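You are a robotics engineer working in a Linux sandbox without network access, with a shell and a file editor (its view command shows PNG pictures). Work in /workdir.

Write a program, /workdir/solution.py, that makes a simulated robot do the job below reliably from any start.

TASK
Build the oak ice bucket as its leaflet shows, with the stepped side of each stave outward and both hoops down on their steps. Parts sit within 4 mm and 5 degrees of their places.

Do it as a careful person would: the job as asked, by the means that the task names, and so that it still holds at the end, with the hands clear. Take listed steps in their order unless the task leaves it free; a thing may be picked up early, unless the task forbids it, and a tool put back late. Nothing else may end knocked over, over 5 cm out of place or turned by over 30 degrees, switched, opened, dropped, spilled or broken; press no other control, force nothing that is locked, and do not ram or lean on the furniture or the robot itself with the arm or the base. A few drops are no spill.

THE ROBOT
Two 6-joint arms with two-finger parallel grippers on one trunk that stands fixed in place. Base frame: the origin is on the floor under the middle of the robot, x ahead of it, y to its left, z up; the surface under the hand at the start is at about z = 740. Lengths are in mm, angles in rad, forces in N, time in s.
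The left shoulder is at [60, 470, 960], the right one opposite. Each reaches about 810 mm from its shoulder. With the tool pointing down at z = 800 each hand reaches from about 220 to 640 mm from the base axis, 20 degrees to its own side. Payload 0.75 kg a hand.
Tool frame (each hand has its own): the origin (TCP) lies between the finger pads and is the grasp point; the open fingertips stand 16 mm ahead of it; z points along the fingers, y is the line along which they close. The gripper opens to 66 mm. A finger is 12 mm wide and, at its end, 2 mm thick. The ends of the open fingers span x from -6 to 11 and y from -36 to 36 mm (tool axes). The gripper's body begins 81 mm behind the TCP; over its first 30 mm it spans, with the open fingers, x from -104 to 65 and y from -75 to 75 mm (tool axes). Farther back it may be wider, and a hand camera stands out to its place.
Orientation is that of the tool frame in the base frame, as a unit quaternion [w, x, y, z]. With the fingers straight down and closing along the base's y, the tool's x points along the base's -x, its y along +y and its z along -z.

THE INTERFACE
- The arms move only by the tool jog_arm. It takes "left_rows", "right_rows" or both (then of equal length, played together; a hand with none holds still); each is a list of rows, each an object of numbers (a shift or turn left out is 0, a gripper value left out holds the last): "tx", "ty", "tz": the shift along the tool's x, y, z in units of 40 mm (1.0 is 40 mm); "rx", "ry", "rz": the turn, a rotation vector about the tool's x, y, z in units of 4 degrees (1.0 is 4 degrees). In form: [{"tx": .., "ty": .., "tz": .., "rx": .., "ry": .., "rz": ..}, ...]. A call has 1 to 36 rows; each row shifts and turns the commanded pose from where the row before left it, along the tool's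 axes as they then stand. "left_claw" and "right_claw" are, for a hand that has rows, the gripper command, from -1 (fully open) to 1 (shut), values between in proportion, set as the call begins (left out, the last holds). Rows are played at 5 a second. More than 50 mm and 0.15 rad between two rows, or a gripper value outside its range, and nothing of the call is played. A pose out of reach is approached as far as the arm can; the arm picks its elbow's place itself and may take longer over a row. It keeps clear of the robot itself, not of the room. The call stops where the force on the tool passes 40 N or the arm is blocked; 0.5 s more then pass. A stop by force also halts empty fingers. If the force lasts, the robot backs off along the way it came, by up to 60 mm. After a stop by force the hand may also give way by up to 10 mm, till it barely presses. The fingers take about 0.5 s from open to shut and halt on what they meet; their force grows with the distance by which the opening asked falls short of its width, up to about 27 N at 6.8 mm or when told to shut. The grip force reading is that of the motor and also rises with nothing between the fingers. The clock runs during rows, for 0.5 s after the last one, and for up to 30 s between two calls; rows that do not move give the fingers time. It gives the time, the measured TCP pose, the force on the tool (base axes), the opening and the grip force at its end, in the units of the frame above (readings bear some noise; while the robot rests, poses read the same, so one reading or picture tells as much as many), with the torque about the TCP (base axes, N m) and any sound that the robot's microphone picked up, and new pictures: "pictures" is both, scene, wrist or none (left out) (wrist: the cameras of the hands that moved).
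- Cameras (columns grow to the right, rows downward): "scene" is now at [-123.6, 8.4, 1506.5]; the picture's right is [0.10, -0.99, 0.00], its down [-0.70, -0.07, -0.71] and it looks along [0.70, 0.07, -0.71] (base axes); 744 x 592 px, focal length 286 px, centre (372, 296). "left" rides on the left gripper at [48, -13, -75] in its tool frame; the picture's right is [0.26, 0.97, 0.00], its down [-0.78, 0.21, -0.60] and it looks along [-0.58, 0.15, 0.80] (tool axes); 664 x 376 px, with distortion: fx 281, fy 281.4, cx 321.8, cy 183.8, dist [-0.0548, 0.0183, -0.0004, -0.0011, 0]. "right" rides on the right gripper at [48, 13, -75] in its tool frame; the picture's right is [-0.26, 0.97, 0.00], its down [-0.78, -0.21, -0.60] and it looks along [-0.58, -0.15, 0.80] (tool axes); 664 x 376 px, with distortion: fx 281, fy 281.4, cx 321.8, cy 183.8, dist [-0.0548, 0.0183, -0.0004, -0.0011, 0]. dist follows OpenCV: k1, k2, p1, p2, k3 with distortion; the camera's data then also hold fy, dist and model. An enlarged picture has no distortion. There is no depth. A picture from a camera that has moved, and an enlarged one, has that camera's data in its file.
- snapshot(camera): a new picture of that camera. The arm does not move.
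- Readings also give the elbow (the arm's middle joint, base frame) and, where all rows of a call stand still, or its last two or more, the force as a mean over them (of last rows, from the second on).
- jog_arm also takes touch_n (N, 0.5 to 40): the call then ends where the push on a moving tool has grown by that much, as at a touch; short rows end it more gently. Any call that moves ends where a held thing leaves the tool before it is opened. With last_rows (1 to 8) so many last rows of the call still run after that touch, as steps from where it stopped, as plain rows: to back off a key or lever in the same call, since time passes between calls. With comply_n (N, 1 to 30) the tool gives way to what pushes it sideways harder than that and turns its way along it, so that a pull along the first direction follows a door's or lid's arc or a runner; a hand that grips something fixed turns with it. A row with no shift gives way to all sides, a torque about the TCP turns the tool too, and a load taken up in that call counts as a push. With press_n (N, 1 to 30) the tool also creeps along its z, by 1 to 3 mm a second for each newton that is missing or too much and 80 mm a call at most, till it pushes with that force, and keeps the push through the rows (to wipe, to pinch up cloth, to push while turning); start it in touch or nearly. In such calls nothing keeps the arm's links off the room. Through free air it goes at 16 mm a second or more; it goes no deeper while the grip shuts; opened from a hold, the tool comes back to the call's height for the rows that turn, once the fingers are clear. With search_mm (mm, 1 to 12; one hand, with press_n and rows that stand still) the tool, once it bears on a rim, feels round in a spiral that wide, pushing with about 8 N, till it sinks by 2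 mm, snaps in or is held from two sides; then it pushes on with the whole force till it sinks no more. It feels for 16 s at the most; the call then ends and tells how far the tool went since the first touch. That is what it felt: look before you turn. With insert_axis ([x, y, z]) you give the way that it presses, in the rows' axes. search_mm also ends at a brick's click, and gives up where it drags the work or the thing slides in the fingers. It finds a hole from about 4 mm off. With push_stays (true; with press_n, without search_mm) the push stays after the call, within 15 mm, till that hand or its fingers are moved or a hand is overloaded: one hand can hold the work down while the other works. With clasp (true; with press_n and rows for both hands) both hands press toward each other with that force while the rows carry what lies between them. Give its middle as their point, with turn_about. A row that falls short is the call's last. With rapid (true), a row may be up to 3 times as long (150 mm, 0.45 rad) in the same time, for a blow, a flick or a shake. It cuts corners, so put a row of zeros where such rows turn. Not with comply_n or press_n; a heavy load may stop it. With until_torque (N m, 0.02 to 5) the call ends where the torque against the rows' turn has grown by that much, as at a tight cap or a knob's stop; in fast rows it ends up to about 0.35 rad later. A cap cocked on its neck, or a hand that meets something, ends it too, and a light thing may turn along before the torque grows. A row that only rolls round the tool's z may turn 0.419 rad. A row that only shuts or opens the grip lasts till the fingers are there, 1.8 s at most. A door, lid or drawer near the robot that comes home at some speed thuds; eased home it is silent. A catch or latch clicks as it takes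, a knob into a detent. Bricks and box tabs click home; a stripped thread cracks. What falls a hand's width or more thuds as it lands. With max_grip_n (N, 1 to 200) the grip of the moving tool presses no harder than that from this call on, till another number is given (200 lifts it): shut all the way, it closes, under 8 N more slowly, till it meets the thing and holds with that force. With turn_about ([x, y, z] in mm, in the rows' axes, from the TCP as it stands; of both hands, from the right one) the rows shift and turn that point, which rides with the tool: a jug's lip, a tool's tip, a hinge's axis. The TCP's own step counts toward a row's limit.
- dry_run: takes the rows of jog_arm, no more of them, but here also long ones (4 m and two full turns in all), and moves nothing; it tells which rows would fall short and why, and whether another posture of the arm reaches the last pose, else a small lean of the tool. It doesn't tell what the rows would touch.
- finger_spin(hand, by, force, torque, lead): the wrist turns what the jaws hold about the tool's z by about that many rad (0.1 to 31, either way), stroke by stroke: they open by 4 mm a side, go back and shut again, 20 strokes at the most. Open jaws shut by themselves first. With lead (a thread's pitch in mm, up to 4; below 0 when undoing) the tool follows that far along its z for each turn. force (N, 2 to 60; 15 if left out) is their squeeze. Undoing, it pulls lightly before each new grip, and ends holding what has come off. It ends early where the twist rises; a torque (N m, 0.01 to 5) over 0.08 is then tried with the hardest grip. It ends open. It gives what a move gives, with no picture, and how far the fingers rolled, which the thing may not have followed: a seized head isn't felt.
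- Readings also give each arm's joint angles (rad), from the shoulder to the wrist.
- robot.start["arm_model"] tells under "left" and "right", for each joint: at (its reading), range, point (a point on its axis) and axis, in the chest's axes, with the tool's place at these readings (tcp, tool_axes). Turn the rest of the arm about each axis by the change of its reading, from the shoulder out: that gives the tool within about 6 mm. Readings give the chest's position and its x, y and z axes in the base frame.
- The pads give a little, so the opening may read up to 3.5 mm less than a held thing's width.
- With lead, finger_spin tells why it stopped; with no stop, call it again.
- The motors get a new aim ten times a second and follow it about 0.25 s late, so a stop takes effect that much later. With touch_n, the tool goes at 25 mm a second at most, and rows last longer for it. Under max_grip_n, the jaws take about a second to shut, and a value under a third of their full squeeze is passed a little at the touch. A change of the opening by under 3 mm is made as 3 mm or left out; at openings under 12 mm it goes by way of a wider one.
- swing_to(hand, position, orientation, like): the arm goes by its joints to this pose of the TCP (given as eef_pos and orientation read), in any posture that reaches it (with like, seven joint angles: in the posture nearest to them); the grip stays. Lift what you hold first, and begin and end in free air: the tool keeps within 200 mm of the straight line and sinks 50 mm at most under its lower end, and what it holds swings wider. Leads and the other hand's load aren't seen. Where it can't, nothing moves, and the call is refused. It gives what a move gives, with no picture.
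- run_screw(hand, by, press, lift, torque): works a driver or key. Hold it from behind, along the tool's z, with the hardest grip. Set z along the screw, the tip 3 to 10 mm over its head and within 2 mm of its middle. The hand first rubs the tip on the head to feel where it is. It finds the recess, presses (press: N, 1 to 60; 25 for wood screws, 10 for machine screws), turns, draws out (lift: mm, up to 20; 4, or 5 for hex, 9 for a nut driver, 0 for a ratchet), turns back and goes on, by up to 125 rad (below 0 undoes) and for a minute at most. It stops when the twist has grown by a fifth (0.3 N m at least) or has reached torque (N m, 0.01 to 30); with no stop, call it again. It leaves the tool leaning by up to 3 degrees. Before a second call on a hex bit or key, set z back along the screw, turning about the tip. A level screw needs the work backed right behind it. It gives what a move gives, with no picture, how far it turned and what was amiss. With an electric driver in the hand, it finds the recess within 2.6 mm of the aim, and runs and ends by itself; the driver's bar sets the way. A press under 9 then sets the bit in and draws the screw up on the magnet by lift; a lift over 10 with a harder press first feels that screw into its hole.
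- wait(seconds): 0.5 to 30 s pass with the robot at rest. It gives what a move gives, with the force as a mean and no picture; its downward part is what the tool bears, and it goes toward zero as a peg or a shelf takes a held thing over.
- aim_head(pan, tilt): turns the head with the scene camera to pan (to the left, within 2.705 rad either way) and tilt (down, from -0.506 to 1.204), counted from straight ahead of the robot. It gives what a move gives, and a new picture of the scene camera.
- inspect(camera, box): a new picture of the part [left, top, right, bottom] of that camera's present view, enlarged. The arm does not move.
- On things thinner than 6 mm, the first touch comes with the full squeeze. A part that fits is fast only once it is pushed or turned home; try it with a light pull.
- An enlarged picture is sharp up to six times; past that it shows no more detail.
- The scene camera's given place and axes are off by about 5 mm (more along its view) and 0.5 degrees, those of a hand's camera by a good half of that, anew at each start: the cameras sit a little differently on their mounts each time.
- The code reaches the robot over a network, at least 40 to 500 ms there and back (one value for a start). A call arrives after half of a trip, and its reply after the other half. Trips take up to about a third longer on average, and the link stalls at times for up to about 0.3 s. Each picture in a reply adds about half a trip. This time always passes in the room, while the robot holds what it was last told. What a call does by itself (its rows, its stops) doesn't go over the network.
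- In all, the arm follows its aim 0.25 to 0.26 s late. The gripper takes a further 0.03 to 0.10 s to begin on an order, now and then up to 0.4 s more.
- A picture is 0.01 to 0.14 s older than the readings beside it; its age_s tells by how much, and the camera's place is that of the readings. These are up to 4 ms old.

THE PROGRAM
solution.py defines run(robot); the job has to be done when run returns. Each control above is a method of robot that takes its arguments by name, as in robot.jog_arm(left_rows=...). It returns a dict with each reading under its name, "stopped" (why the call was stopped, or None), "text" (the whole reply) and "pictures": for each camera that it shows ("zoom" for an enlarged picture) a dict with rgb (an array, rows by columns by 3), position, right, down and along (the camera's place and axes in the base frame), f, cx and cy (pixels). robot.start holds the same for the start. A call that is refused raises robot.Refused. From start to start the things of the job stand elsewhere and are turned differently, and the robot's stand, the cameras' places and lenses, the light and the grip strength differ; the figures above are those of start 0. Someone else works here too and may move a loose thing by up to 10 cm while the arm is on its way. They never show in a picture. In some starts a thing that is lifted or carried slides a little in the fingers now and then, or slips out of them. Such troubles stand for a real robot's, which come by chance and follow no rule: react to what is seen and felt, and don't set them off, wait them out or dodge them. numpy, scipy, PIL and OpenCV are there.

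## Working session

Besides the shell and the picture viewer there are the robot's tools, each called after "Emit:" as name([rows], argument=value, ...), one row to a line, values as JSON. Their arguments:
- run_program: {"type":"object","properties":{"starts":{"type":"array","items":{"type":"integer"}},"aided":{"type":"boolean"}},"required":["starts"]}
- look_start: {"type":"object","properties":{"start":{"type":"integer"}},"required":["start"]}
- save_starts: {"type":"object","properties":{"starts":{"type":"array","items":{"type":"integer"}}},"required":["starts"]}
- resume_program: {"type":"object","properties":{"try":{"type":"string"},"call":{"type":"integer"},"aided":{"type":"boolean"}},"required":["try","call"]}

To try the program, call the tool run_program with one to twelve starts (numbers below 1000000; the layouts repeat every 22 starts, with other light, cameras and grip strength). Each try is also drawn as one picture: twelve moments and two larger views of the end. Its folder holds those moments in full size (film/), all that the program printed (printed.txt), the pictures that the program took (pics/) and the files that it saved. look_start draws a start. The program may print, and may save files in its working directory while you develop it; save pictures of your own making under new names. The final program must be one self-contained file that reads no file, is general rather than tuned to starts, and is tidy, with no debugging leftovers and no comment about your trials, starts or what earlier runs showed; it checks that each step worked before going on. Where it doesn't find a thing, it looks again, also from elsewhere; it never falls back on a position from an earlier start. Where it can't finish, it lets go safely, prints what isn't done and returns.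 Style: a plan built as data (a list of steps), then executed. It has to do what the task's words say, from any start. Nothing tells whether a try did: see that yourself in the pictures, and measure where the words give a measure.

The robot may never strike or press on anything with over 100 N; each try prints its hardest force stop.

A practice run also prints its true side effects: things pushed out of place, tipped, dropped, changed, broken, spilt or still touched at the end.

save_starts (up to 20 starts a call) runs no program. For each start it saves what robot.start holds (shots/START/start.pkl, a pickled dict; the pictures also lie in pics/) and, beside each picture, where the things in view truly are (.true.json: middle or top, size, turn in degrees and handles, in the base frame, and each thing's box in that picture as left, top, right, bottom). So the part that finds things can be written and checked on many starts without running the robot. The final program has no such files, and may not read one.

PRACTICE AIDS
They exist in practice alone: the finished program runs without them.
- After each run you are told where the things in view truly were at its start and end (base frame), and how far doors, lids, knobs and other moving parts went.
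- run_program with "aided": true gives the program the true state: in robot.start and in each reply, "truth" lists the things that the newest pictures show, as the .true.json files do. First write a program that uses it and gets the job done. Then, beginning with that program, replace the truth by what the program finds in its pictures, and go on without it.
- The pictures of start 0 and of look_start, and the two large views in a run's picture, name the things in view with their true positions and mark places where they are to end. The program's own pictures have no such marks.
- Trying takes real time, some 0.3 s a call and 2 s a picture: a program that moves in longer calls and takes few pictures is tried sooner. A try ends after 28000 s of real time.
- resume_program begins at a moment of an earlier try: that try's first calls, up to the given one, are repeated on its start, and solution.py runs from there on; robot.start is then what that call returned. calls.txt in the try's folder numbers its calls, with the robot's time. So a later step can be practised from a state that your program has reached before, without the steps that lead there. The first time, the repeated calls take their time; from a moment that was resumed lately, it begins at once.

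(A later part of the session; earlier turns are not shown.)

```bash
cd /workdir; cat src/p20_vision.py src/p30_parts.py
```

```text
from p10_geometry import *
# ------------------------------------------------------------ edge matching

BINS = 16


def edge_kernel(angle):
    y, x = np.mgrid[-7:8, -7:8]
    across = x * np.cos(angle) + y * np.sin(angle)
    along = y * np.cos(angle) - x * np.sin(angle)
    kernel = across * np.exp(-0.5 * (across / 0.8) ** 2 - 0.5 * (along / 2.6) ** 2)
    return np.float32(kernel / (kernel * across).sum())


KERNELS = [edge_kernel(k * np.pi / BINS) for k in range(BINS)]


def peak_offset(before, peak, after):
    return 0.5 * (before - after) / np.minimum(before - 2 * peak + after, -1e-9)


def given_pose(picture):
    U, _, V = np.linalg.svd(np.c_[picture["right"], picture["down"], picture["along"]])
    return frame(U @ V, picture["position"])


class Camera:
    """A pinhole camera at a pose."""

    def __init__(self, picture, pose):
        self.height, self.width = picture["rgb"].shape[:2]
        self.f = picture["f"]
        self.centre = np.array([picture["cx"], picture["cy"]]) - 0.5
        self.pose = pose

    @property
    def eye(self):
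        return self.pose[:3, 3]

    def project(self, points):
        X = apply(inv(self.pose), points)
        return X[..., :2] / np.maximum(X[..., 2:], 5) * self.f + self.centre

    def rays(self, pixels):
        flat = (np.asarray(pixels) - self.centre) / self.f
        return unit(np.concatenate([flat, np.ones(flat.shape[:-1] + (1,))], -1) @ self.pose[:3, :3].T)

    def on_plane(self, pixels, z):
        rays = self.rays(pixels)
        return self.eye + rays * ((z - self.eye[2]) / np.minimum(rays[..., 2], -1e-3))[..., None]

    def scale(self, point):
        """Pixels to the millimetre at a point."""
        return self.f / ((point - self.eye) @ self.pose[:3, 2])

    def depths(self, hulls):
        """For every second pixel, how far off the nearest of these convex bodies is."""
        depth = np.full(((self.height + 1) // 2, (self.width + 1) // 2), np.inf, np.float32)
        for hull in hulls:
            local = apply(inv(self.pose), hull)
            pixels = self.project(hull) / 2
            low, high = np.clip([pixels.min(0), pixels.max(0) + 2], 0, depth.shape[::-1]).astype(int)
            if local[:, 2].max() < 5 or (low == high).any():
                continue
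            u, v = (np.float32((2 * np.arange(low[n], high[n]) + 0.5 - self.centre[n]) / self.f) for n in (0, 1))
            enter, leave = np.float32(1), np.float32(1e4)
            for a, b, c, d in sides(local):
                slope = a * u + (b * v + c)[:, None]
                cross = -d / np.where(slope == 0, 1e-9, slope)
                enter = np.where(slope < 0, np.maximum(enter, cross), enter)
                leave = np.where(slope < 0, leave, np.minimum(leave, cross))
            patch = depth[low[1]:high[1], low[0]:high[0]]
            np.minimum(patch, enter, out=patch, where=enter < leave)
        return depth


class View(Camera):
    """An undistorted picture reduced to its sharp edges; `hiders` are bodies to leave out."""

    def __init__(self, picture, pose, hiders=()):
        super().__init__(picture, pose)
        self.rgb = picture["rgb"]
        self.given = given_pose(picture)
        self.depth = self.depths(hiders)
        self.hidden = np.isfinite(self.depth).repeat(2, 0).repeat(2, 1)[:self.height, :self.width]
        self._find_edges()
        self._index_edges()

    def behind(self, hulls):
        """This view, knowing that these bodies hide what lies behind them."""
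        view = copy.copy(self)
        view.depth = np.minimum(self.depth, self.depths(hulls))
        return view

    def besides(self, shape, T):
        """This view without what a thing hides, and without the thing's own edges."""
        view = self.behind(shape.placed(T))
        match = Match(self, shape, T[None])
        seen = match.length[0] > 0
        if seen.any():
            samples = np.c_[match.x[0], match.y[0]][seen]
            normals = np.c_[match.nx[0], match.ny[0]][seen]
            scale = match.scale[0, seen].mean()
            distance, near = cKDTree(samples).query(self.place, k=4, distance_upper_bound=4 * scale + 1)
            near = np.minimum(near, len(samples) - 1)
            across = np.abs(((self.place[:, None] - samples[near]) * normals[near]).sum(-1))
            alike = np.abs((self.normal[:, None] * normals[near]).sum(-1)) > 0.95
            own = (np.isfinite(distance) & alike & (across < 0.8 + 0.7 * scale)).any(1)
            view.weight = np.where(own, 0.2 * self.weight, self.weight)
        return view

    def _find_edges(self):
        grey = np.sqrt(np.float32(self.rgb) @ np.float32([0.35, 0.5, 0.15]) + 12)
        response = np.array([cv2.filter2D(grey, -1, kernel) for kernel in KERNELS])
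        noise = 1.48 * np.median(np.abs(response[2::4, ::3, ::3]))
        strong = np.maximum(response.max(0), -response.min(0)) > max(2 * noise, 0.02)
        y, x = np.array(np.nonzero((strong & ~self.hidden)[5:-5, 5:-5])) + 5
        size = np.abs(response[:, y, x])
        k, n = size.argmax(0), np.arange(len(x))
        peak, sign = size[k, n], np.sign(response[k, y, x])
        angle = (k + peak_offset(size[k - 1, n], peak, size[(k + 1) % BINS, n])) * np.pi / BINS

        def beside(across, along=0):
            u = x + across * np.cos(angle) - along * np.sin(angle)
            v = y + across * np.sin(angle) + along * np.cos(angle)
            i, j = v.astype(int), u.astype(int)
            u, v = u - j, v - i
            return sign * ((response[k, i, j] * (1 - u) + response[k, i, j + 1] * u) * (1 - v)
                           + (response[k, i + 1, j] * (1 - u) + response[k, i + 1, j + 1] * u) * v)

        before, after = beside(-1), beside(1)
        crest = (peak >= before) & (peak > after)
        x, y, k, peak, sign, angle, before, after = (
            a[crest] for a in (x, y, k, peak, sign, angle, before, after))
        flanks = np.array([beside(-2.2), beside(2.2)])
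        sharpness = (peak - np.maximum(0, np.minimum(flanks, peak).mean(0))) / np.hypot(2.6 * noise, 0.07)
        halo = (flanks.min(0) < -3.5 * peak) | (np.minimum(beside(0, -3), beside(0, 3)) < 0.25 * peak)
        weight = sharpness ** 3 / (1 + sharpness ** 3) * ~halo
        keep = np.nonzero(weight > max(0.35, np.sort(weight)[-60000:].min(initial=1)))[0]
        normal = np.c_[np.cos(angle), np.sin(angle)]
        place = np.c_[x, y] + normal * peak_offset(before, peak, after)[:, None]
        # Edge 0 stands for "none near".
        self.pixel = np.r_[[[0, 0]], np.c_[x, y][keep]]
        self.place = np.float32(np.r_[[[-999, -999]], place[keep]])
        self.normal = np.float32(np.r_[[[1, 0]], normal[keep]])
        self.angle, self.weight, self.contrast = (
            np.float32(np.r_[0, a[keep]]) for a in (angle % np.pi, weight, peak))

    def _index_edges(self):
        self.nearest = np.zeros((BINS, self.height, self.width), np.uint16)
        self.density = np.zeros((BINS, self.height // 4 + 1, self.width // 4 + 1), np.float32)
        for k in range(BINS):
            alike = np.abs((self.angle * BINS / np.pi - k + BINS / 2) % BINS - BINS / 2) < 1.25
            alike[0] = True
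            edges = np.nonzero(alike)[0]
            x, y = self.pixel[edges].T
            blank = np.ones((self.height, self.width), np.uint8)
            blank[y, x] = 0
            labels = cv2.distanceTransformWithLabels(blank, cv2.DIST_L2, 3, labelType=cv2.DIST_LABEL_PIXEL)[1]
            self.nearest[k] = np.r_[0, edges][labels]
            np.add.at(self.density[k], (y // 4, x // 4), self.weight[edges] / 16)
            self.density[k] = cv2.GaussianBlur(self.density[k], (0, 0), 2.5)


class Shape:
    """Samples along a solid's edges, with a table of the directions from which each is seen.

    A line is (points, window); a window (nx, ny, nz, low, high) limits the cosine between
    that normal and the way to the eye. Edges that fall within `merge` mm count as one.
    With `windowed`, the windows alone say what is seen.
    """

    def __init__(self, lines, hulls, step=4.0, merge=0.0, windowed=False):
        samples, windows = [], []
        for points, window in lines:
            for a, b in itertools.pairwise(np.array(points, float)):
                count = max(1, round(norm(b - a) / step))
                samples += [np.r_[a + (b - a) * (i + 0.5) / count, unit(b - a), norm(b - a) / count]
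                            for i in range(count)]
                windows += [window or (0, 0, 0, -1, 1)] * count
        samples, windows = np.float32(samples), np.float32(windows)
        self.points, self.tangents, self.lengths = samples[:, :3].copy(), samples[:, 3:6].copy(), samples[:, 6]
        self.hulls = [np.array(hull, float) for hull in hulls]
        turn, tilt = (np.mgrid[-36:36, 0:60].reshape(2, -1) + 0.5) * [[np.pi / 36], [np.pi / 60]]
        ways = np.float32(np.c_[np.cos(turn) * np.sin(tilt), np.sin(turn) * np.sin(tilt), np.cos(tilt)])
        facing = ways @ windows[:, :3].T
        seen = (facing > windows[:, 3]) & (facing < windows[:, 4])
        for hull in [] if windowed else self.hulls:
            seen &= self._misses(hull, ways)
        self.seen = np.float32(seen)
        if merge:
            self.seen /= 1 + self._doubles(ways, step, merge)
        self.seen = np.float16(self.seen)

    def _misses(self, hull, ways):
        enter = np.full((len(ways), len(self.points)), 0.3, np.float32)
        leave = np.full_like(enter, 1e4)
        for plane in sides(hull):
            slope = ways @ plane[:3]
            slope[np.abs(slope) < 1e-5] = 1e-5
            cross = -(self.points @ plane[:3] + plane[3] + 0.12) / slope[:, None]
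            enter[slope < 0] = np.maximum(enter[slope < 0], cross[slope < 0])
            leave[slope > 0] = np.minimum(leave[slope > 0], cross[slope > 0])
        return enter >= leave

    def _doubles(self, ways, step, merge):
        apart = self.points[:, None] - self.points
        along = np.abs((apart * self.tangents).sum(2))
        i, j = np.nonzero((np.abs(self.tangents @ self.tangents.T) > 0.9) & (along < 0.75 * step)
                          & (norm(apart) < 40) & (norm(np.cross(apart, self.tangents)) > 0.3))
        doubles = np.zeros_like(self.seen)
        for a, b in zip(i, j):
            gap = (ways @ np.cross(self.tangents[a], apart[a, b])) ** 2
            gap /= np.maximum(1 - (ways @ self.tangents[a]) ** 2, 1e-3)
            overlap = min(1, 0.35 * (self.lengths[a] + self.lengths[b]) / (along[a, b] + 0.5 * step))
            doubles[:, a] += self.seen[:, b] * np.exp(-gap / merge ** 2) * overlap
        return doubles

    def visible(self, eyes):
        d = eyes[:, None] - self.points
        turn = np.minimum((np.arctan2(d[..., 1], d[..., 0]) + np.pi) * (36 / np.pi), 71).astype(int)
        tilt = np.minimum(np.arctan2(np.hypot(d[..., 0], d[..., 1]), d[..., 2]) * (60 / np.pi), 59).astype(int)
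        return np.float32(self.seen[turn * 60 + tilt, np.arange(len(self.points))])

    def placed(self, T):
        return [apply(T, hull) for hull in self.hulls]


class Assembly(Shape):
    """Shapes matched as one; a part is (shape, pose, how much its edges count)."""

    def __init__(self, parts):
        self.parts = parts
        self.points = np.float32(np.concatenate([apply(T, shape.points) for shape, T, _ in parts]))
        self.tangents = np.float32(np.concatenate([shape.tangents @ T[:3, :3].T for shape, T, _ in parts]))
        self.lengths = np.concatenate([shape.lengths * share for shape, _, share in parts])
        self.hulls = [hull for shape, T, _ in parts for hull in shape.placed(T)]

    def visible(self, eyes):
        return np.concatenate([shape.visible(apply(inv(T), eyes)) for shape, T, _ in self.parts], 1)


class Match:
    """A shape at n poses, projected into a view; each sample paired with the nearest like edge."""

    def __init__(self, view, shape, poses):
        self.view = view
        M = np.float32(inv(view.pose) @ poses)
        back = M[:, :3, :3].transpose(0, 2, 1)
        self.lever = shape.points @ back
        X, D = self.lever + M[:, None, :3, 3], shape.tangents @ back
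        depth = np.maximum(X[..., 2], 10)
        self.u, self.v, self.scale = X[..., 0] / depth, X[..., 1] / depth, np.float32(view.f) / depth
        du, dv = D[..., 0] - self.u * D[..., 2], D[..., 1] - self.v * D[..., 2]
        length = np.hypot(du, dv) + 1e-6
        self.nx, self.ny = -dv / length, du / length
        self.x = self.u * np.float32(view.f) + np.float32(view.centre[0])
        self.y = self.v * np.float32(view.f) + np.float32(view.centre[1])
        i = np.clip(self.y + 0.5, 0, view.height - 1).astype(int)
        j = np.clip(self.x + 0.5, 0, view.width - 1).astype(int)
        k = np.rint(np.arctan2(self.ny, self.nx) * (BINS / np.pi)).astype(int) % BINS
        self.cell = k, i // 4, j // 4
        self.visible = shape.visible(-(back @ M[:, :3, 3:])[..., 0])
        inside = ((i > 5) & (i < view.height - 6) & (j > 5) & (j < view.width - 6) & ~view.hidden[i, j]
                  & (depth < view.depth[i // 2, j // 2] + 3))
        self.length = self.visible * inside * shape.lengths * np.minimum(length, 1)
        edge = view.nearest[k, i, j]
        dx, dy = view.place[edge, 0] - self.x, view.place[edge, 1] - self.y
        self.error = dx * self.nx + dy * self.ny
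        self.miss = self.error ** 2 + 0.5 * np.maximum(np.abs(dy * self.nx - dx * self.ny) - 1.5, 0) ** 2
        self.strength = view.weight[edge]

    def normal_equations(self, sigma):
        """Robust least squares for a nudge of each pose, with edges trusted to sigma mm."""
        variance = np.maximum((sigma * self.scale) ** 2, 0.6)
        weight = 0.1 * self.length * self.strength / variance / (1 + self.miss / variance) ** 2
        slope = np.stack([self.nx, self.ny, -self.nx * self.u - self.ny * self.v], -1) * self.scale[..., None]
        R = np.float32(self.view.pose[:3, :3].T)
        J = np.concatenate([slope @ R, np.cross(self.lever, slope) @ R], -1)
        weighted = (J * weight[..., None]).transpose(0, 2, 1)
        return weighted @ J, (weighted @ self.error[..., None])[..., 0]

    def hits(self, sigma):
        return self.strength * np.exp(-0.5 * self.miss / np.maximum(sigma * self.scale, 0.7) ** 2)

    def score(self, sigma):
        """Log odds that the edges come from the shape and not from chance."""
        chance = np.minimum(self.view.density[self.cell] * 2.5 * np.maximum(sigma * self.scale, 0.7) + 0.06, 1)
        return (self.length * np.log(0.45 + 0.55 * self.hits(sigma) / chance)).sum(-1)


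LOOSE = (8, 8, 8, 0.2, 0.2, 0.2)
LEVEL = (8, 8, 0.01, 1e-5, 1e-5, 0.1)
FINE = (2, 1.2, 0.8, 0.5, 0.4, 0.3)


def refine(views, shape, poses, sigmas=FINE, freedom=LOOSE):
    """The poses drawn onto the edges, by no more than about `freedom`."""
    stiffness, moved = 1 / np.square(freedom), np.zeros((len(poses), 6))
    for sigma in sigmas:
        H, b = np.diag(stiffness), -stiffness * moved
        for view in views:
            dH, db = Match(view, shape, poses).normal_equations(sigma)
            H, b = H + dH, b + db
        step = np.linalg.solve(H, b[..., None])[..., 0]
        poses, moved = nudge(poses, step), moved + step
    return poses


def score(views, shape, poses, sigma=0.4):
    return sum(Match(view, shape, poses).score(sigma) for view in views)


def fit(views, shape, guess, spread, tries=24, rounds=2, freedom=LOOSE):
    """The best pose within about `spread` of the guess, and its score."""
    rng = np.random.default_rng(0)
    for n in range(rounds):
        jumps = rng.normal(size=(tries, 6)) * spread * np.linspace(0, 1, tries)[:, None] / (1 + n)
        poses = refine(views, shape, nudge(np.repeat(guess[None], tries, 0), jumps), freedom=freedom)
        scores = score(views, shape, poses)
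        guess = poses[scores.argmax()]
    return guess, scores.max()


def search(views, shape, poses, freedom=LOOSE, count=40):
    """The best pose near any of many, and its score."""
    rough = np.concatenate([score(views, shape, part, 2.0) for part in np.array_split(poses, len(poses) // 300 + 1)])
    poses = refine(views, shape, poses[np.argsort(-rough)[:count]], (3,) + FINE, freedom)
    scores = score(views, shape, poses)
    return poses[scores.argmax()], scores.max()
from p20_vision import *
# ------------------------------------------------------------------- parts

TABLE_Z = 740.0
TRAY_Z = 748.0
BOTTOM_HEIGHT = 26.0
SLOT_RING = 62.0
SLOTS = 12
STAVE_HALF = 62.0
SHOULDER = -48.2
STAVE_BACK = 58.95
STAVE_WEDGE = np.radians(14.7)
STAVE_PROFILE = [(71.9, SHOULDER), (71.9, -30.1), (69.0, -30.1), (69.0, 29.9),
                 (66.0, 29.9), (66.0, 58.0), (63.5, STAVE_HALF)]
TENON = (-8.75, 8.75), (-3.25, 3.25), (-STAVE_HALF, SHOULDER)


def box_edges(x, y, z):
    round_trip = [[x[0], y[0]], [x[1], y[0]], [x[1], y[1]], [x[0], y[1]], [x[0], y[0]]]
    return ([([p + [h] for p in round_trip], None) for h in z]
            + [([p + [z[0]], p + [z[1]]], None) for p in round_trip[:4]])


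def stave_solid(pieces=4):
    """x runs across the stave, y to its stepped side, z from the tenon to the top."""
    def point(radius, side, z):
        return [radius * np.sin(side * STAVE_WEDGE), radius * np.cos(side * STAVE_WEDGE) - SLOT_RING, z]

    def arc(radius, z):
        return [point(radius, side, z) for side in np.linspace(-1, 1, pieces + 1)]

    def back(z):
        return [point(STAVE_BACK, side, z) for side in (-1, 1)]

    rim = STAVE_PROFILE + [(STAVE_BACK, STAVE_HALF), (STAVE_BACK, SHOULDER), STAVE_PROFILE[0]]
    lines = [(arc(*p), None) for p in STAVE_PROFILE] + [(back(z), None) for z in (STAVE_HALF, SHOULDER)]
    lines += [([point(r, side, z) for r, z in rim], None) for side in (-1, 1)] + box_edges(*TENON)
    lines += [(back(STAVE_PROFILE[n][1]), (0, -1, 0, 0.2, 2)) for n in (2, 4)]
    hulls = [corners(*TENON)]
    for n in (0, 2, 4):
        for side in (-0.67, -0.33, 0, 0.33, 0.67):
            grazing = np.sin(side * STAVE_WEDGE), np.cos(side * STAVE_WEDGE), 0, -0.043, 0.043
            lines.append(([point(r, side, z) for r, z in STAVE_PROFILE[n:n + 2]], grazing))
        section = [(STAVE_PROFILE[n][0], SHOULDER)] + STAVE_PROFILE[n + 1:n + 3]
        hulls.append(sum((arc(*p) for p in section), []) + back(SHOULDER) + back(section[-1][1]))
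    return lines, hulls


def long_edges(lines, hulls):
    return [([a, b], window) for points, window in lines for a, b in itertools.pairwise(points)
            if norm(np.subtract(a, b)) > 6], hulls


def bottom_solid():
    """The origin is the middle of the top face; slot 0 lies along x."""
    slot = np.array(box_edges((SLOT_RING - 3.65, SLOT_RING + 3.65), (-9.25, 9.25), (0, 0))[0][0])
    lines = [(slot @ rot_z(k * 2 * np.pi / SLOTS).T, None) for k in range(SLOTS)]
    wood, foot = [(73.5, 0), (73.5, -16)], [(76, -16), (76, -BOTTOM_HEIGHT)]
    return (lines + [(ring(*r), None) for r in wood + foot],
            [np.concatenate([ring(*r) for r in rings]) for rings in (wood, foot)])


def rack_solid():
    """The origin is on the table under the rack's middle; the rails run along y."""
    boxes = [((-109, 109), (-108.5, 108.5), (0, 10))]
    boxes += [((x, x + 10.4), (-105, 105), (10, 24)) for row in (-75, 0, 75) for x in (row - 14, row + 3.6)]
    return [box_edges(*box)[1] for box in boxes], [corners(*box) for box in boxes]


def circle(radius, z, facing=0):
    """A level circle's lines: all round, or where a wall that faces out (1) or in (-1) shows them."""
    return [([a, b], (*facing * unit((a + b) * [1, 1, 0]), 0.03, 2) if facing else None)
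            for a, b in itertools.pairwise(ring(radius, z, 72 if radius > 20 else 20))]


def tube_solid(inner, outer, height):
    """The origin is the middle of the lower end."""
    lines = circle(outer, height) + circle(inner, height) + circle(outer, 0, 1)
    if height < inner:
        lines += circle(inner, 0, -1)
    lines += [([p, p + height * UP], (*unit(p), -0.08, 0.08)) for p in ring(outer, 0, 39)[1:]]
    edges = np.stack([ring(radius, z, 20) for radius in (inner + 0.5, outer + 0.5) for z in (0, height)], 1)
    return lines, [np.r_[a, b] for a, b in itertools.pairwise(edges)]


def lid_solid():
    """The origin is under the plug, on which the lid rests."""
    lines = circle(66, 16) + circle(66, 8, 1) + circle(10, 42.5) + circle(13, 39) + circle(12.5, 31, 1)
    return lines, [drum((0, 0), *size, 20) for size in ((66, 8, 16), (51, 0, 8), (13, 16, 42.5))]


@dataclass
class Round:
    """A round part: its shape, its circles as (radius, z), and the height of its place over the bottom."""
    name: str
    shape: Shape
    circles: list
    place: float

    def __post_init__(self):
        self.points = surface(self.shape.hulls, 5.0)


def tube(name, inner, outer, height, place):
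    return Round(name, Shape(*tube_solid(inner, outer, height), step=7.0, windowed=True),
                 [(inner, height), (outer, height), (outer, 0)], place)


BLACK_HOOP = tube("black hoop", 69.5, 72.5, 18, 18)
BRASS_HOOP = tube("brass hoop", 66.5, 69.5, 18, 78)
LINER = tube("steel liner", 52, 55, 108, 0)
LID = Round("lid", Shape(*lid_solid(), step=7.0, windowed=True), [(66, 16), (10, 42.5), (13, 39)], 102)
ROUNDS = [BLACK_HOOP, BRASS_HOOP, LINER, LID]
RACK = Shape(*rack_solid(), step=12.0)
STAVE = Shape(*stave_solid(), merge=1.3)
STAVE_SKETCH = Shape(*long_edges(*stave_solid(2)), step=13.0, merge=2.5)
BOTTOM = Shape(*bottom_solid(), step=6.0)


def seat(bottom, slot):
    """The pose of a stave that is home in this slot."""
    return bottom @ frame(rot_z(slot * 2 * np.pi / SLOTS - np.pi / 2)) @ shift(0, SLOT_RING, -SHOULDER)


def round_centres(view, rings, count, cell=2.0):
    """Likely middles (x, y) of level circles, given as (radius, z), best first."""
    votes = np.zeros((600, 900), np.float32)
    corner = np.array([0.0, -900.0])
    tangent = view.normal[:, ::-1] * [-1, 1]
    for radius, z in rings:
        at = view.on_plane(view.place, z)[:, :2]
        along = view.on_plane(view.place + tangent, z)[:, :2] - at
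        for sense in (-1, 1):
            spot = np.rint((at + sense * radius * unit(along)[:, ::-1] * [-1, 1] - corner) / cell).astype(int)
            inside = ((spot >= 0) & (spot < votes.shape)).all(1)
            np.add.at(votes, tuple(spot[inside].T), (view.weight * np.minimum(norm(along), 2))[inside])
    votes = cv2.GaussianBlur(votes, (0, 0), 1.5) - cv2.GaussianBlur(votes, (0, 0), 5)
    peaks = np.argwhere(votes == cv2.dilate(votes, np.ones((9, 9))))
    return peaks[np.argsort(-votes[tuple(peaks.T)])[:count]] * cell + corner


def slot_spots(view, scale):
    """Pixels at the middles of small dark patches."""
    grey = cv2.GaussianBlur(np.float32(view.rgb).mean(2), (0, 0), 1)
    around = cv2.morphologyEx(grey, cv2.MORPH_CLOSE, np.ones((int(12 * scale) | 1,) * 2))
    _, _, stats, middles = cv2.connectedComponentsWithStats(np.uint8((grey < 0.65 * around) & ~view.hidden))
    area = stats[:, cv2.CC_STAT_AREA] / scale ** 2
    return middles[(area > 20) & (area < 260)]


def on_slot_spots(view, centre):
    """The bottom's pose from the dark patches that form a ring about this point, or None."""
    spots = slot_spots(view, max(0.3, view.scale(centre)))
    out = (view.on_plane(spots, centre[2]) - centre).T
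    near = np.abs(np.hypot(out[0], out[1]) - SLOT_RING) < 12
    if near.sum() < 6:
        return None
    pitch = 2 * np.pi / SLOTS
    angles = heading(out[:, near])
    yaw = np.angle(np.exp(1j * SLOTS * angles).sum()) / SLOTS
    slots = ring(SLOT_RING, 0, SLOTS)[np.rint((angles - yaw) / pitch).astype(int) % SLOTS]
    guess = frame(rot_z(yaw), centre)
    return nudge(guess, adjust(lambda x: view.project(apply(nudge(guess, x), slots)) - spots[near],
                               np.array([20, 20, 20, 0.1, 0.1, 0.1]), (20, 8, 4, 2, 2)))


def find_bottom(view):
    """The bottom's pose and score, in a view whose own pose may be some degrees off."""
    top = TABLE_Z + BOTTOM_HEIGHT
    centres = round_centres(view, [(73.5, top), (SLOT_RING + 3.65, top), (SLOT_RING - 3.65, top)], 6)
    guesses = [on_slot_spots(view, np.r_[centre, top]) for centre in centres]
    fits = [fit([view], BOTTOM, guess, [1.5, 1.5, 3, 0.02, 0.02, 0.01]) for guess in guesses if guess is not None]
    return max(fits, key=lambda found: found[1], default=(None, 0))


def find_rounds(view, parts):
    """Pose and score of each of these round parts that the view shows standing on the tray or the table."""
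    fits = []
    for part, z in itertools.product(parts, (TRAY_Z, TABLE_Z)):
        centres = round_centres(view, [(radius, z + height) for radius, height in part.circles], 6)
        poses = np.array([shift(x + dx, y + dy, z) for x, y in centres for dx in (-3, 0, 3) for dy in (-3, 0, 3)])
        poses = refine([view], part.shape, poses, freedom=LEVEL)
        fits += [(points, part, T) for points, T in zip(score([view], part.shape, poses), poses)]
    found = {}
    for points, part, T in sorted(fits, key=lambda entry: -entry[0]):
        if points > 150 and part.name not in found and all(norm((T - P)[:2, 3]) > 90 for P, _ in found.values()):
            found[part.name] = T, points
    return found
```

```bash
cd /workdir; cat src/p35_staves.py src/p40_robot.py
```

```text
from p30_parts import *
# ------------------------------------------------------- finding the staves

STAVE_BODY = Body(STAVE.hulls)
STAVE_POINTS = surface(STAVE.hulls, 3.0)
RACK_POINTS = surface(RACK.hulls)


def find_rack(views, last=None):
    """The rack's pose: near where it last was, or anywhere to the left."""
    grid = itertools.product(np.arange(380, 640, 4), np.arange(120, 420, 20), np.arange(-0.14, 0.15, 0.035))
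    rough = [search(views[:1], RACK, np.array([frame(rot_z(yaw), (x, y, TABLE_Z)) for x, y, yaw in grid]), LEVEL)[0]]
    if last is not None:
        rough.append(fit(views, RACK, last, [10, 10, 0, 0, 0, 0.1], tries=60, freedom=LEVEL)[0])
    poses = [T @ shift(x, y) for T in rough for x in (-75, 0, 75) for y in range(-40, 41, 4)]
    return search(views, RACK, np.array(poses), LEVEL)[0]


def stave_templates():
    """Looks of a stave for each slant to the camera, each hung on one of its two long outlines."""
    templates = {}
    middle = np.abs(STAVE_SKETCH.points[:, 2]) < 20
    for slant in np.radians([0, 14, 25, 33, 40, 46, 52, 57, 62, 67, -14, -25, -33, -40, -46, -52, -57, -62, -67]):
        for roll in np.arange(16) * np.pi / 8:
            R = rot_y(np.pi / 2 - slant) @ rot_z(roll)
            points, tangents = STAVE_SKETCH.points @ R.T, STAVE_SKETCH.tangents @ R.T
            lengths = STAVE_SKETCH.visible(1e4 * R[2:])[0] * STAVE_SKETCH.lengths * norm(tangents[:, :2])
            seen = lengths > 2
            bins = np.rint(heading(tangents[seen].T) * BINS / np.pi).astype(np.int32)
            for sense in (-1, 1):
                x, y, _ = STAVE_SKETCH.points[np.argmax(np.where(middle, sense * points[:, 1], -99))]
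                hang = frame(R) @ shift(-x, -y)
                samples = np.float32(hang @ np.c_[STAVE_SKETCH.points[seen], np.ones(seen.sum())].T)
                templates.setdefault(slant, []).append((hang, samples, bins, np.float32(lengths[seen])))
    return templates


TEMPLATES = stave_templates()


def edge_odds(view, sigma):
    """For each direction and every second pixel, the log odds that an outline runs there."""
    y, x = np.mgrid[0:view.height:2, 0:view.width:2]
    odds = np.zeros((BINS,) + x.shape, np.float32)
    for k, edge in enumerate(view.nearest[:, ::2, ::2]):
        miss = (view.place[edge, 0] - np.float32(x)) ** 2 + (view.place[edge, 1] - np.float32(y)) ** 2
        hit = view.weight[edge] * np.exp(miss * np.float32(-0.5 / sigma ** 2))
        chance = 0.8 * cv2.GaussianBlur(hit, (0, 0), 2.5 * sigma) + 0.15
        odds[k] = np.log(0.45 + 0.55 * hit / chance) * ~view.hidden[::2, ::2]
    odds[:, [0, -1]] = odds[:, :, [0, -1]] = -0.2
    return odds


def straight_edges(view, wanted, scale):
    """Points on long straight edges, a few millimetres apart, and the edges' directions."""
    place, tangent = view.place[wanted], view.normal[wanted, ::-1] * [-1, 1]
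    k = np.rint(view.angle[wanted] * BINS / np.pi).astype(int) % BINS
    support, direction = np.zeros(len(k)), np.zeros(tangent.shape)
    for along in np.linspace(-10, 10, 8) * scale:
        probe = place + tangent * along
        x, y = np.clip(probe + 0.5, 0, [view.width - 1, view.height - 1]).astype(int).T
        edge = view.nearest[k, y, x]
        weight = view.weight[edge] * (norm(view.place[edge] - probe) < 1 + 0.08 * abs(along))
        support += weight / 8
        direction += (weight * along)[:, None] * (view.place[edge] - place)
    order = np.argsort(-support)[:(support > 0.6).sum()]
    cells = np.c_[place[order] // (4 * scale), k[order] // 4]
    order = order[np.sort(np.unique(cells, axis=0, return_index=True)[1])[:2000]]
    return place[order], unit(direction[order])


def stave_guesses(view, wanted, count=800):
    """Rough poses of staves that have an outline among the wanted edges."""
    scale = view.scale(view.on_plane(view.place[wanted].mean(0), TABLE_Z + 25))
    place, direction = straight_edges(view, wanted, scale)
    place, direction = np.r_[place, place], np.r_[direction, -direction]
    odds = edge_odds(view, 1.7 * scale)
    _, height, width = odds.shape
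    odds = np.tile(odds.ravel(), 3)
    z = -view.rays(place)
    x = view.rays(place + direction) + z
    x = unit(x - z * (x * z).sum(1)[:, None])
    hooks = np.tile(np.eye(4), (len(place), 1, 1))
    hooks[:, :3, :3] = np.stack([x, np.cross(z, x), z], -1)
    first_bin = np.rint(np.arctan2(direction[:, 0], -direction[:, 1]) * BINS / np.pi).astype(np.int32) % BINS + BINS
    u, v = view.centre / 2 + 0.5
    lens = np.array([[view.f / 2, 0, u], [0, view.f / 2, v], [0, 0, 1]]) @ inv(view.pose)[:3]
    scores, poses = [np.zeros(0)], [hooks[:0]]
    for slant, templates in TEMPLATES.items():
        rise = np.abs(np.cos(slant) * x[:, 2] + np.sin(slant) * z[:, 2])
        some = (rise < 0.6) | (rise > 0.85)
        if not some.any():
            continue
        placed = hooks[some]
        placed[:, :3, 3] = view.on_plane(place[some], TABLE_Z + 18 + 52 * rise[some])
        stack = np.float32(lens @ placed).transpose(1, 0, 2).reshape(-1, 4)
        table = []
        for _, samples, bins, lengths in templates:
            u, v, w = (stack @ samples).reshape(3, len(placed), -1)
            rows = (first_bin[some, None] - bins) * height + np.clip(v / w, 0, height - 1).astype(np.int32)
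            table.append(odds.take(rows * width + np.clip(u / w, 0, width - 1).astype(np.int32), mode="clip") @ lengths)
        scores.append(np.max(table, 0) - 25 * np.minimum(rise, 1 - rise)[some])
        poses.append(placed @ np.array([hang for hang, *_ in templates])[np.argmax(table, 0)])
    poses = np.concatenate(poses)[np.argsort(-np.concatenate(scores))[:12 * count]]
    taken = collections.defaultdict(itertools.count)
    ranks = np.array([next(taken[tuple(cell)]) for cell in view.project(poses[:, :3, 3]) // (25 * scale)])
    return poses[ranks < 14][:count]


def distinct(poses, scores, count, distance, angle):
    """The best poses that differ from each other by this much."""
    poses, chosen = poses[np.argsort(-scores)], []
    while len(poses) and len(chosen) < count:
        chosen.append(poses[0])
        change = poses - poses[0]
        poses = poses[(norm(change[:, :3, 3]) > distance) | (norm(norm(change[:, :3, :3])) > 1.41 * angle)]
    return np.array(chosen).reshape(-1, 4, 4)


def turned_about(T):
    """The four poses in which a stave fills about the same room."""
    return [T @ shift(y=2) @ frame(np.diag(signs)) @ shift(y=-2)
            for signs in ((1, 1, 1), (-1, -1, 1), (-1, 1, -1), (1, -1, -1))]


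def polish(views, T):
    """The best pose among a stave's turned and slightly moved versions, and its score."""
    rng = np.random.default_rng(0)
    poses = np.repeat(turned_about(T), (14, 6, 6, 6), 0)
    jumps = rng.normal(size=(len(poses), 6)) * [1, 1, 1, 0.015, 0.015, 0.015]
    jumps += np.outer(rng.normal(size=len(poses)), np.r_[4 * T[:3, 2], 0, 0, 0])
    jumps += np.outer(rng.normal(size=len(poses)), np.r_[0, 0, 0, 0.15 * T[:3, 2]])
    jumps[0] = 0
    poses = refine(views, STAVE, nudge(poses, jumps), FINE[:-1])
    scores = score(views, STAVE, poses)
    return poses[scores.argmax()], scores.max()


def find_staves(views, wanted, solids, known=(), least=150):
    """Poses and scores of the staves that the views agree on, best first.

    `wanted` tells for points whether to look there; `solids` are points that no stave can hold.
    """
    guesses = [np.reshape(known, (-1, 4, 4))]
    for view in views:
        edges = wanted(view.on_plane(view.place, TABLE_Z + 20)) & (view.weight > 0.3)
        poses = stave_guesses(view, edges) if edges.sum() > 50 else []
        if len(poses):
            poses = refine([view], STAVE_SKETCH, poses, (2.5, 1.6, 1.0, 0.7))
            poses = distinct(poses, score([view], STAVE_SKETCH, poses, 0.8), 120, 6, 0.3)
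            rays = np.c_[unit(poses[:, :3, 3] - view.eye), np.zeros((len(poses), 3))]
            guesses += [nudge(poses, rays * depth) for depth in range(-24, 25, 8)]
    poses = refine(views, STAVE_SKETCH, np.concatenate(guesses), (3, 2, 1.3, 0.8))
    poses = distinct(poses, score(views, STAVE_SKETCH, poses, 0.8), 200, 3, 0.2)
    poses = refine(views, STAVE, poses, (1, 0.7, 0.5))
    found = []
    for _ in range(30):
        poses = poses[[-6 < STAVE_BODY.height(T) - TABLE_Z < 50 and STAVE_BODY.gap(T, solids, 1) > -2.5
                       for T in poses]]
        scores = score(views, STAVE, poses) if len(poses) else np.zeros(1)
        if scores.max() < 0.7 * least:
            break
        T, points = polish(views, poses[scores.argmax()])
        poses = np.delete(poses, scores.argmax(), 0)
        if points > least and STAVE_BODY.gap(T, solids, 1) > -2.5:
            found.append((T, points))
            views = [view.besides(STAVE, T) for view in views]
            solids = np.r_[solids, np.float32(apply(T, STAVE_POINTS))]
    return found
from p35_staves import *
# -------------------------------------------------------------- the robot

DOWN = np.diag([-1.0, 1.0, -1.0])
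OPEN = 66.0


class Trouble(Exception):
    """A step did not go as planned."""


def finger_hulls(width, margin=0.0):
    """The two fingers in the tool frame, at this opening."""
    m = margin
    finger = np.r_[corners((-4 - m, 8 + m), (-m, 2 + m), (16 + m,)),
                   corners((-22 - m, 21 + m), (-m, 29 + m), (-48, -81))] + [0, width / 2, 0]
    return [finger, finger * [1, -1, 1]]


def body_hulls(side):
    """The hand without its fingers, in the tool frame: rail, cameras and wrist."""
    return [corners((-22, 22), (-64, 64), (-106, -78)),
            corners((-106, -22), (-23, 23), (-142, -90)),
            corners((22, 66), (-13 * side - 14, -13 * side + 14), (-104, -68)),
            corners((-32, 32), (-32, 32), (-225, -106))]


def strain(q):
    """How near a posture is to the arm's limits and to where it loses precision; 0 is easy."""
    margin = np.minimum(q - JOINT_LOW, JOINT_HIGH - q).min()
    terms = [(q[2] - 2.3) / 0.45, (0.75 - q[2]) / 0.35, (0.35 - abs(q[4])) / 0.25, (0.35 - margin) / 0.25,
             (abs(q[3]) - 1.6) / 0.8]
    return sum(max(0, term) ** 2 for term in terms)


def mean_pose(poses):
    return frame(Rotation.from_matrix([T[:3, :3] for T in poses]).mean().as_matrix(),
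                 np.mean([T[:3, 3] for T in poses], 0))


class Arm:
    """One arm: its calibration, its friction, where it is and was told to be, and its load.

    `load` is the shape in its fingers, and `held` that shape's pose in the tool frame.
    """

    def __init__(self, name, start):
        self.name, self.side = name, SIDE[name]
        self.read(start)
        self.offset = np.zeros(6)
        self.given_mount = inv(forward(self.side, self.reading)) @ given_pose(start["pictures"][name])
        self.mount = self.given_mount
        self.command = forward(self.side, self.reading)
        self.goal = self.reading.copy()
        self.trend = np.zeros(6)
        self.bias = np.zeros(6)
        self.load, self.held = None, None
        self.lag = np.radians([0.1, 0.9, 0.4, 0.3, 0.3, 0.35])
        self.sag = np.radians([0, -0.3, -0.1, 0, 0, 0])

    def read(self, reply):
        self.reading = np.delete(np.array(reply[self.name + "_joint angles"], float), 2)
        self.width = reply[self.name + "_grip_width"]
        self.force = np.array(reply[self.name + "_force"])

    @property
    def joints(self):
        return self.reading + self.offset

    @property
    def pose(self):
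        return forward(self.side, self.joints)

    def hulls(self, margin=0.0):
        """The hand and its load, in the tool frame."""
        load = self.load.placed(self.held) if self.load else []
        return finger_hulls(self.width, margin) + body_hulls(self.side) + load

    def placed(self, q=None):
        """The hand, its load, the upper arm and the forearm, as they stand or at these joint angles."""
        tool, points, _ = chain(self.side, self.joints if q is None else q)
        knuckle = corners(*[(-32, 32)] * 3)
        return ([apply(tool, hull) for hull in self.hulls(1.5)]
                + [np.r_[knuckle + points[n], knuckle + points[n + 1]] for n in (1, 2)])

    def camera_pose(self, reading, given):
        """The true pose of the hand camera; its given pose is finer than the joint readings."""
        fine = inv(forward(self.side, reading) @ self.given_mount) @ given
        return forward(self.side, reading + self.offset) @ self.mount @ fine

    def solve(self, T, like=None):
        return nearest_posture(self.side, T, self.goal if like is None else like)

    def easiest(self, T):
        return min(postures(self.side, T), key=strain, default=None)

    def line(self, q, T, step=12.0):
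        """Joint angles along the straight way from q (left out) to the tool pose T, or None."""
        way = [q]
        for P in between(forward(self.side, q), T, step):
            way.append(self.solve(P, way[-1]))
            if way[-1] is None or np.abs(way[-1] - way[-2]).max() > 0.5:
                return None
        return way[1:]

    def lead(self, q):
        """The commanded pose that brings the joints from the last goal to q, against their friction."""
        self.trend = np.clip(self.trend + (q - self.goal) / 0.002, -1, 1)
        self.goal = q
        extra = self.bias + self.lag * self.trend + self.sag * gravity_torque(self.side, q)
        return forward(self.side, q - self.offset + extra)

    def tool_for_view(self, eye, target, down):
        """The tool pose that shows the target above the fingers, seen from the eye."""
        z = unit(target - eye)
        y = unit(down - z * (z @ down))
        return frame(np.array([np.cross(y, z), y, z]).T @ rot_x(-0.28), eye) @ inv(self.mount)


def row(A, B):
    """The row from pose A toward pose B, rounded as the robot takes it, and the pose it leads to."""
    step = inv(A) @ B
    values = np.r_[step[:3, 3] / 40, rotvec(step[:3, :3]) / np.radians(4)].round(2)
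    return (dict(zip(("tx", "ty", "tz", "rx", "ry", "rz"), values.tolist())),
            A @ frame(rot(values[3:] * np.radians(4)), values[:3] * 40))


def joint_way(side, start, end, step=32.0):
    """Joint angles from start (left out) to end, in steps that suit one row each."""
    count = max(1, int(np.ceil(np.abs(end - start).max() / 0.17)))
    while True:
        way = np.linspace(start, end, count + 1)
        poses = [forward(side, q) for q in way]
        worst = max(max(norm(d[:3]) / step, norm(d[3:]) / 0.11)
                    for d in itertools.starmap(difference, itertools.pairwise(poses)))
        if worst <= 1:
            return list(way[1:])
        count = int(np.ceil(count * worst))


class Rig:
    """The robot, moved and read in true coordinates."""

    def __init__(self, robot):
        self.robot = robot
        self.reply = robot.start
        self.arms = {name: Arm(name, robot.start) for name in SIDE}
        self.left, self.right = self.arms.values()
        self.pictures = dict(robot.start["pictures"])
        self.head_error = np.eye(4)

    def call(self, control, **arguments):
        self.reply = getattr(self.robot, control)(**arguments)
        for arm in self.arms.values():
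            arm.read(self.reply)
        return self.reply

    def send(self, commands, settle=2, **options):
        """Plays commanded poses, one list for each arm; gives the reason for a stop, if any."""
        ways = {arm: [P for A, B in itertools.pairwise([arm.command] + poses) for P in between(A, B, 48, 0.145)]
                for arm, poses in commands.items()}
        length = max(map(len, ways.values())) + settle
        for first in range(0, length, 36):
            rows = {arm.name + "_rows": [] for arm in ways}
            for arm, way in ways.items():
                for n in range(first, min(first + 36, length)):
                    values, arm.command = row(arm.command, way[min(n, len(way) - 1)])
                    rows[arm.name + "_rows"].append(values)
            if self.call("jog_arm", **rows, **options)["stopped"]:
                for arm in ways:
                    self.resync(arm)
                return self.reply["stopped"]
        return None

    def resync(self, arm):
        """After a stop the robot has set its command to where the tool got."""
        arm.goal = arm.joints
        arm.command = forward(arm.side, arm.reading)

    def anchor(self, arm, q):
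        """Goes to nearby joint angles by an absolute command, which ends all drift."""
        arm.command = arm.lead(q)
        x, y, z, w = Rotation.from_matrix(arm.command[:3, :3]).as_quat().tolist()
        self.call("swing_to", hand=arm.name, position=arm.command[:3, 3].tolist(), orientation=[w, x, y, z],
                  like=np.insert(q - arm.offset, 2, 0).tolist())

    def follow(self, ways, **options):
        return self.send({arm: [arm.lead(q) for q in way] for arm, way in ways.items()}, **options)

    def straight(self, arm, T, step=12.0, **options):
        way = arm.line(arm.goal, T, step)
        if way is None:
            raise Trouble("a straight move leaves the arm's reach")
        return self.follow({arm: way}, **options)

    def approach(self, arm, T, back, stages=(24, 8, 0), **options):
        """Goes to T against the direction `back`; each stage makes up for what the last fell short."""
        for distance in stages:
            arm.bias += np.clip(0.8 * (arm.goal - arm.joints), -0.02, 0.02)
            stopped = self.straight(arm, shift(*back * distance) @ T, 4 + distance / 2, **options)
            if stopped:
                return stopped
        return None

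    def other(self, arm):
        return self.right if arm is self.left else self.left

    def route(self, arm, goal, cloud, floor):
        """The joint angles along a way to the goal that keeps clear of the points and over the floor."""
        body = Body(arm.hulls())
        cloud = np.concatenate([cloud, surface(self.other(arm).placed(), 25)])

        def room(q):
            T = forward(arm.side, q)
            return min(body.gap(T, cloud), body.height(T) - floor)

        def raised(q, angle):
            return np.clip(q + np.array([0, -1, 0.3, 0, 0.5, 0]) * angle, JOINT_LOW, JOINT_HIGH)

        def lifted(q, height):
            T = shift(z=height) @ forward(arm.side, q)
            return (arm.line(q, T, 25) or [raised(q, height / 450)])[-1]

        home = arm.solve(frame(DOWN, (350, 330 * arm.side, 1100)))
        vias = [[]] + [[lifted(arm.goal, a), lifted(goal, b)]
                       for a, b in itertools.product((0, 70, 160), repeat=2)][1:]
        vias += [[lifted(arm.goal, a), home, lifted(goal, a)] for a in (0, 70, 160)]
        needed = min(20, room(arm.goal) - 2, room(goal) - 2)
        best, least = None, np.inf
        for via in vias:
            way = [q for a, b in itertools.pairwise([arm.goal] + via + [goal]) for q in joint_way(arm.side, a, b)]
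            if len(way) < least:
                rooms = np.array([room(q) for q in way + [(a + b) / 2 for a, b in itertools.pairwise(way)]])
                cost = len(way) + 0.5 * np.square(1 - rooms / 50).sum() + 10 * max(0, needed - rooms.min())
                if rooms.min() > min(needed, 4) and cost < least:
                    best, least = way, cost
        if best is None:
            raise Trouble(f"the {arm.name} arm finds no free way")
        return best

    def travel(self, arm, goal, cloud, floor=TABLE_Z, **options):
        way = self.route(arm, goal, cloud, floor)
        arm.bias = np.zeros(6)
        if self.follow({arm: way}, settle=1, **options):
            raise Trouble(f"the {arm.name} arm was stopped on its way: {self.reply['stopped']}")
        self.anchor(arm, goal)

    def grip(self, arm, width, **options):
        claw = {arm.name + "_claw": float(np.clip(1 - 2 * width / OPEN, -1, 1))}
        return self.send({arm: [arm.command]}, **claw, **options)

    def turn_head(self, pan, tilt):
        self.pictures["scene"] = self.call("aim_head", pan=float(pan), tilt=float(tilt))["pictures"]["scene"]

    def camera(self, name):
        """The named camera as it stands, with its whole field."""
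        picture = self.pictures[name]
        if name == "scene":
            return Camera(picture, given_pose(picture) @ self.head_error)
        return Camera(picture, self.arms[name].pose @ self.arms[name].mount)

    def look(self, name, points, hiders=()):
        """An enlarged view that takes in these points, with the robot and the hiders left out."""
        camera = self.camera(name)
        hiders = list(hiders)
        for arm in self.arms.values():
            hulls = arm.placed()
            hiders += hulls[:2] if arm.name == name else hulls[:6] + hulls[-2:]
        size = np.array([camera.width, camera.height])
        pixels = np.clip(camera.project(points), 0, size)
        half = size / 2 * np.clip((np.ptp(pixels, axis=0) / size).max(), 1 / 6, 1)
        middle = np.clip((pixels.min(0) + pixels.max(0)) / 2, half, size - half)
        box = np.rint(np.r_[middle - half, middle + half]).astype(int).tolist()
        picture = self.robot.inspect(camera=name, box=box)["pictures"]["zoom"]
        if name == "scene":
            return View(picture, given_pose(picture) @ self.head_error, hiders)
        arm = self.arms[name]
        return View(picture, arm.camera_pose(arm.reading, given_pose(picture)), hiders)
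```

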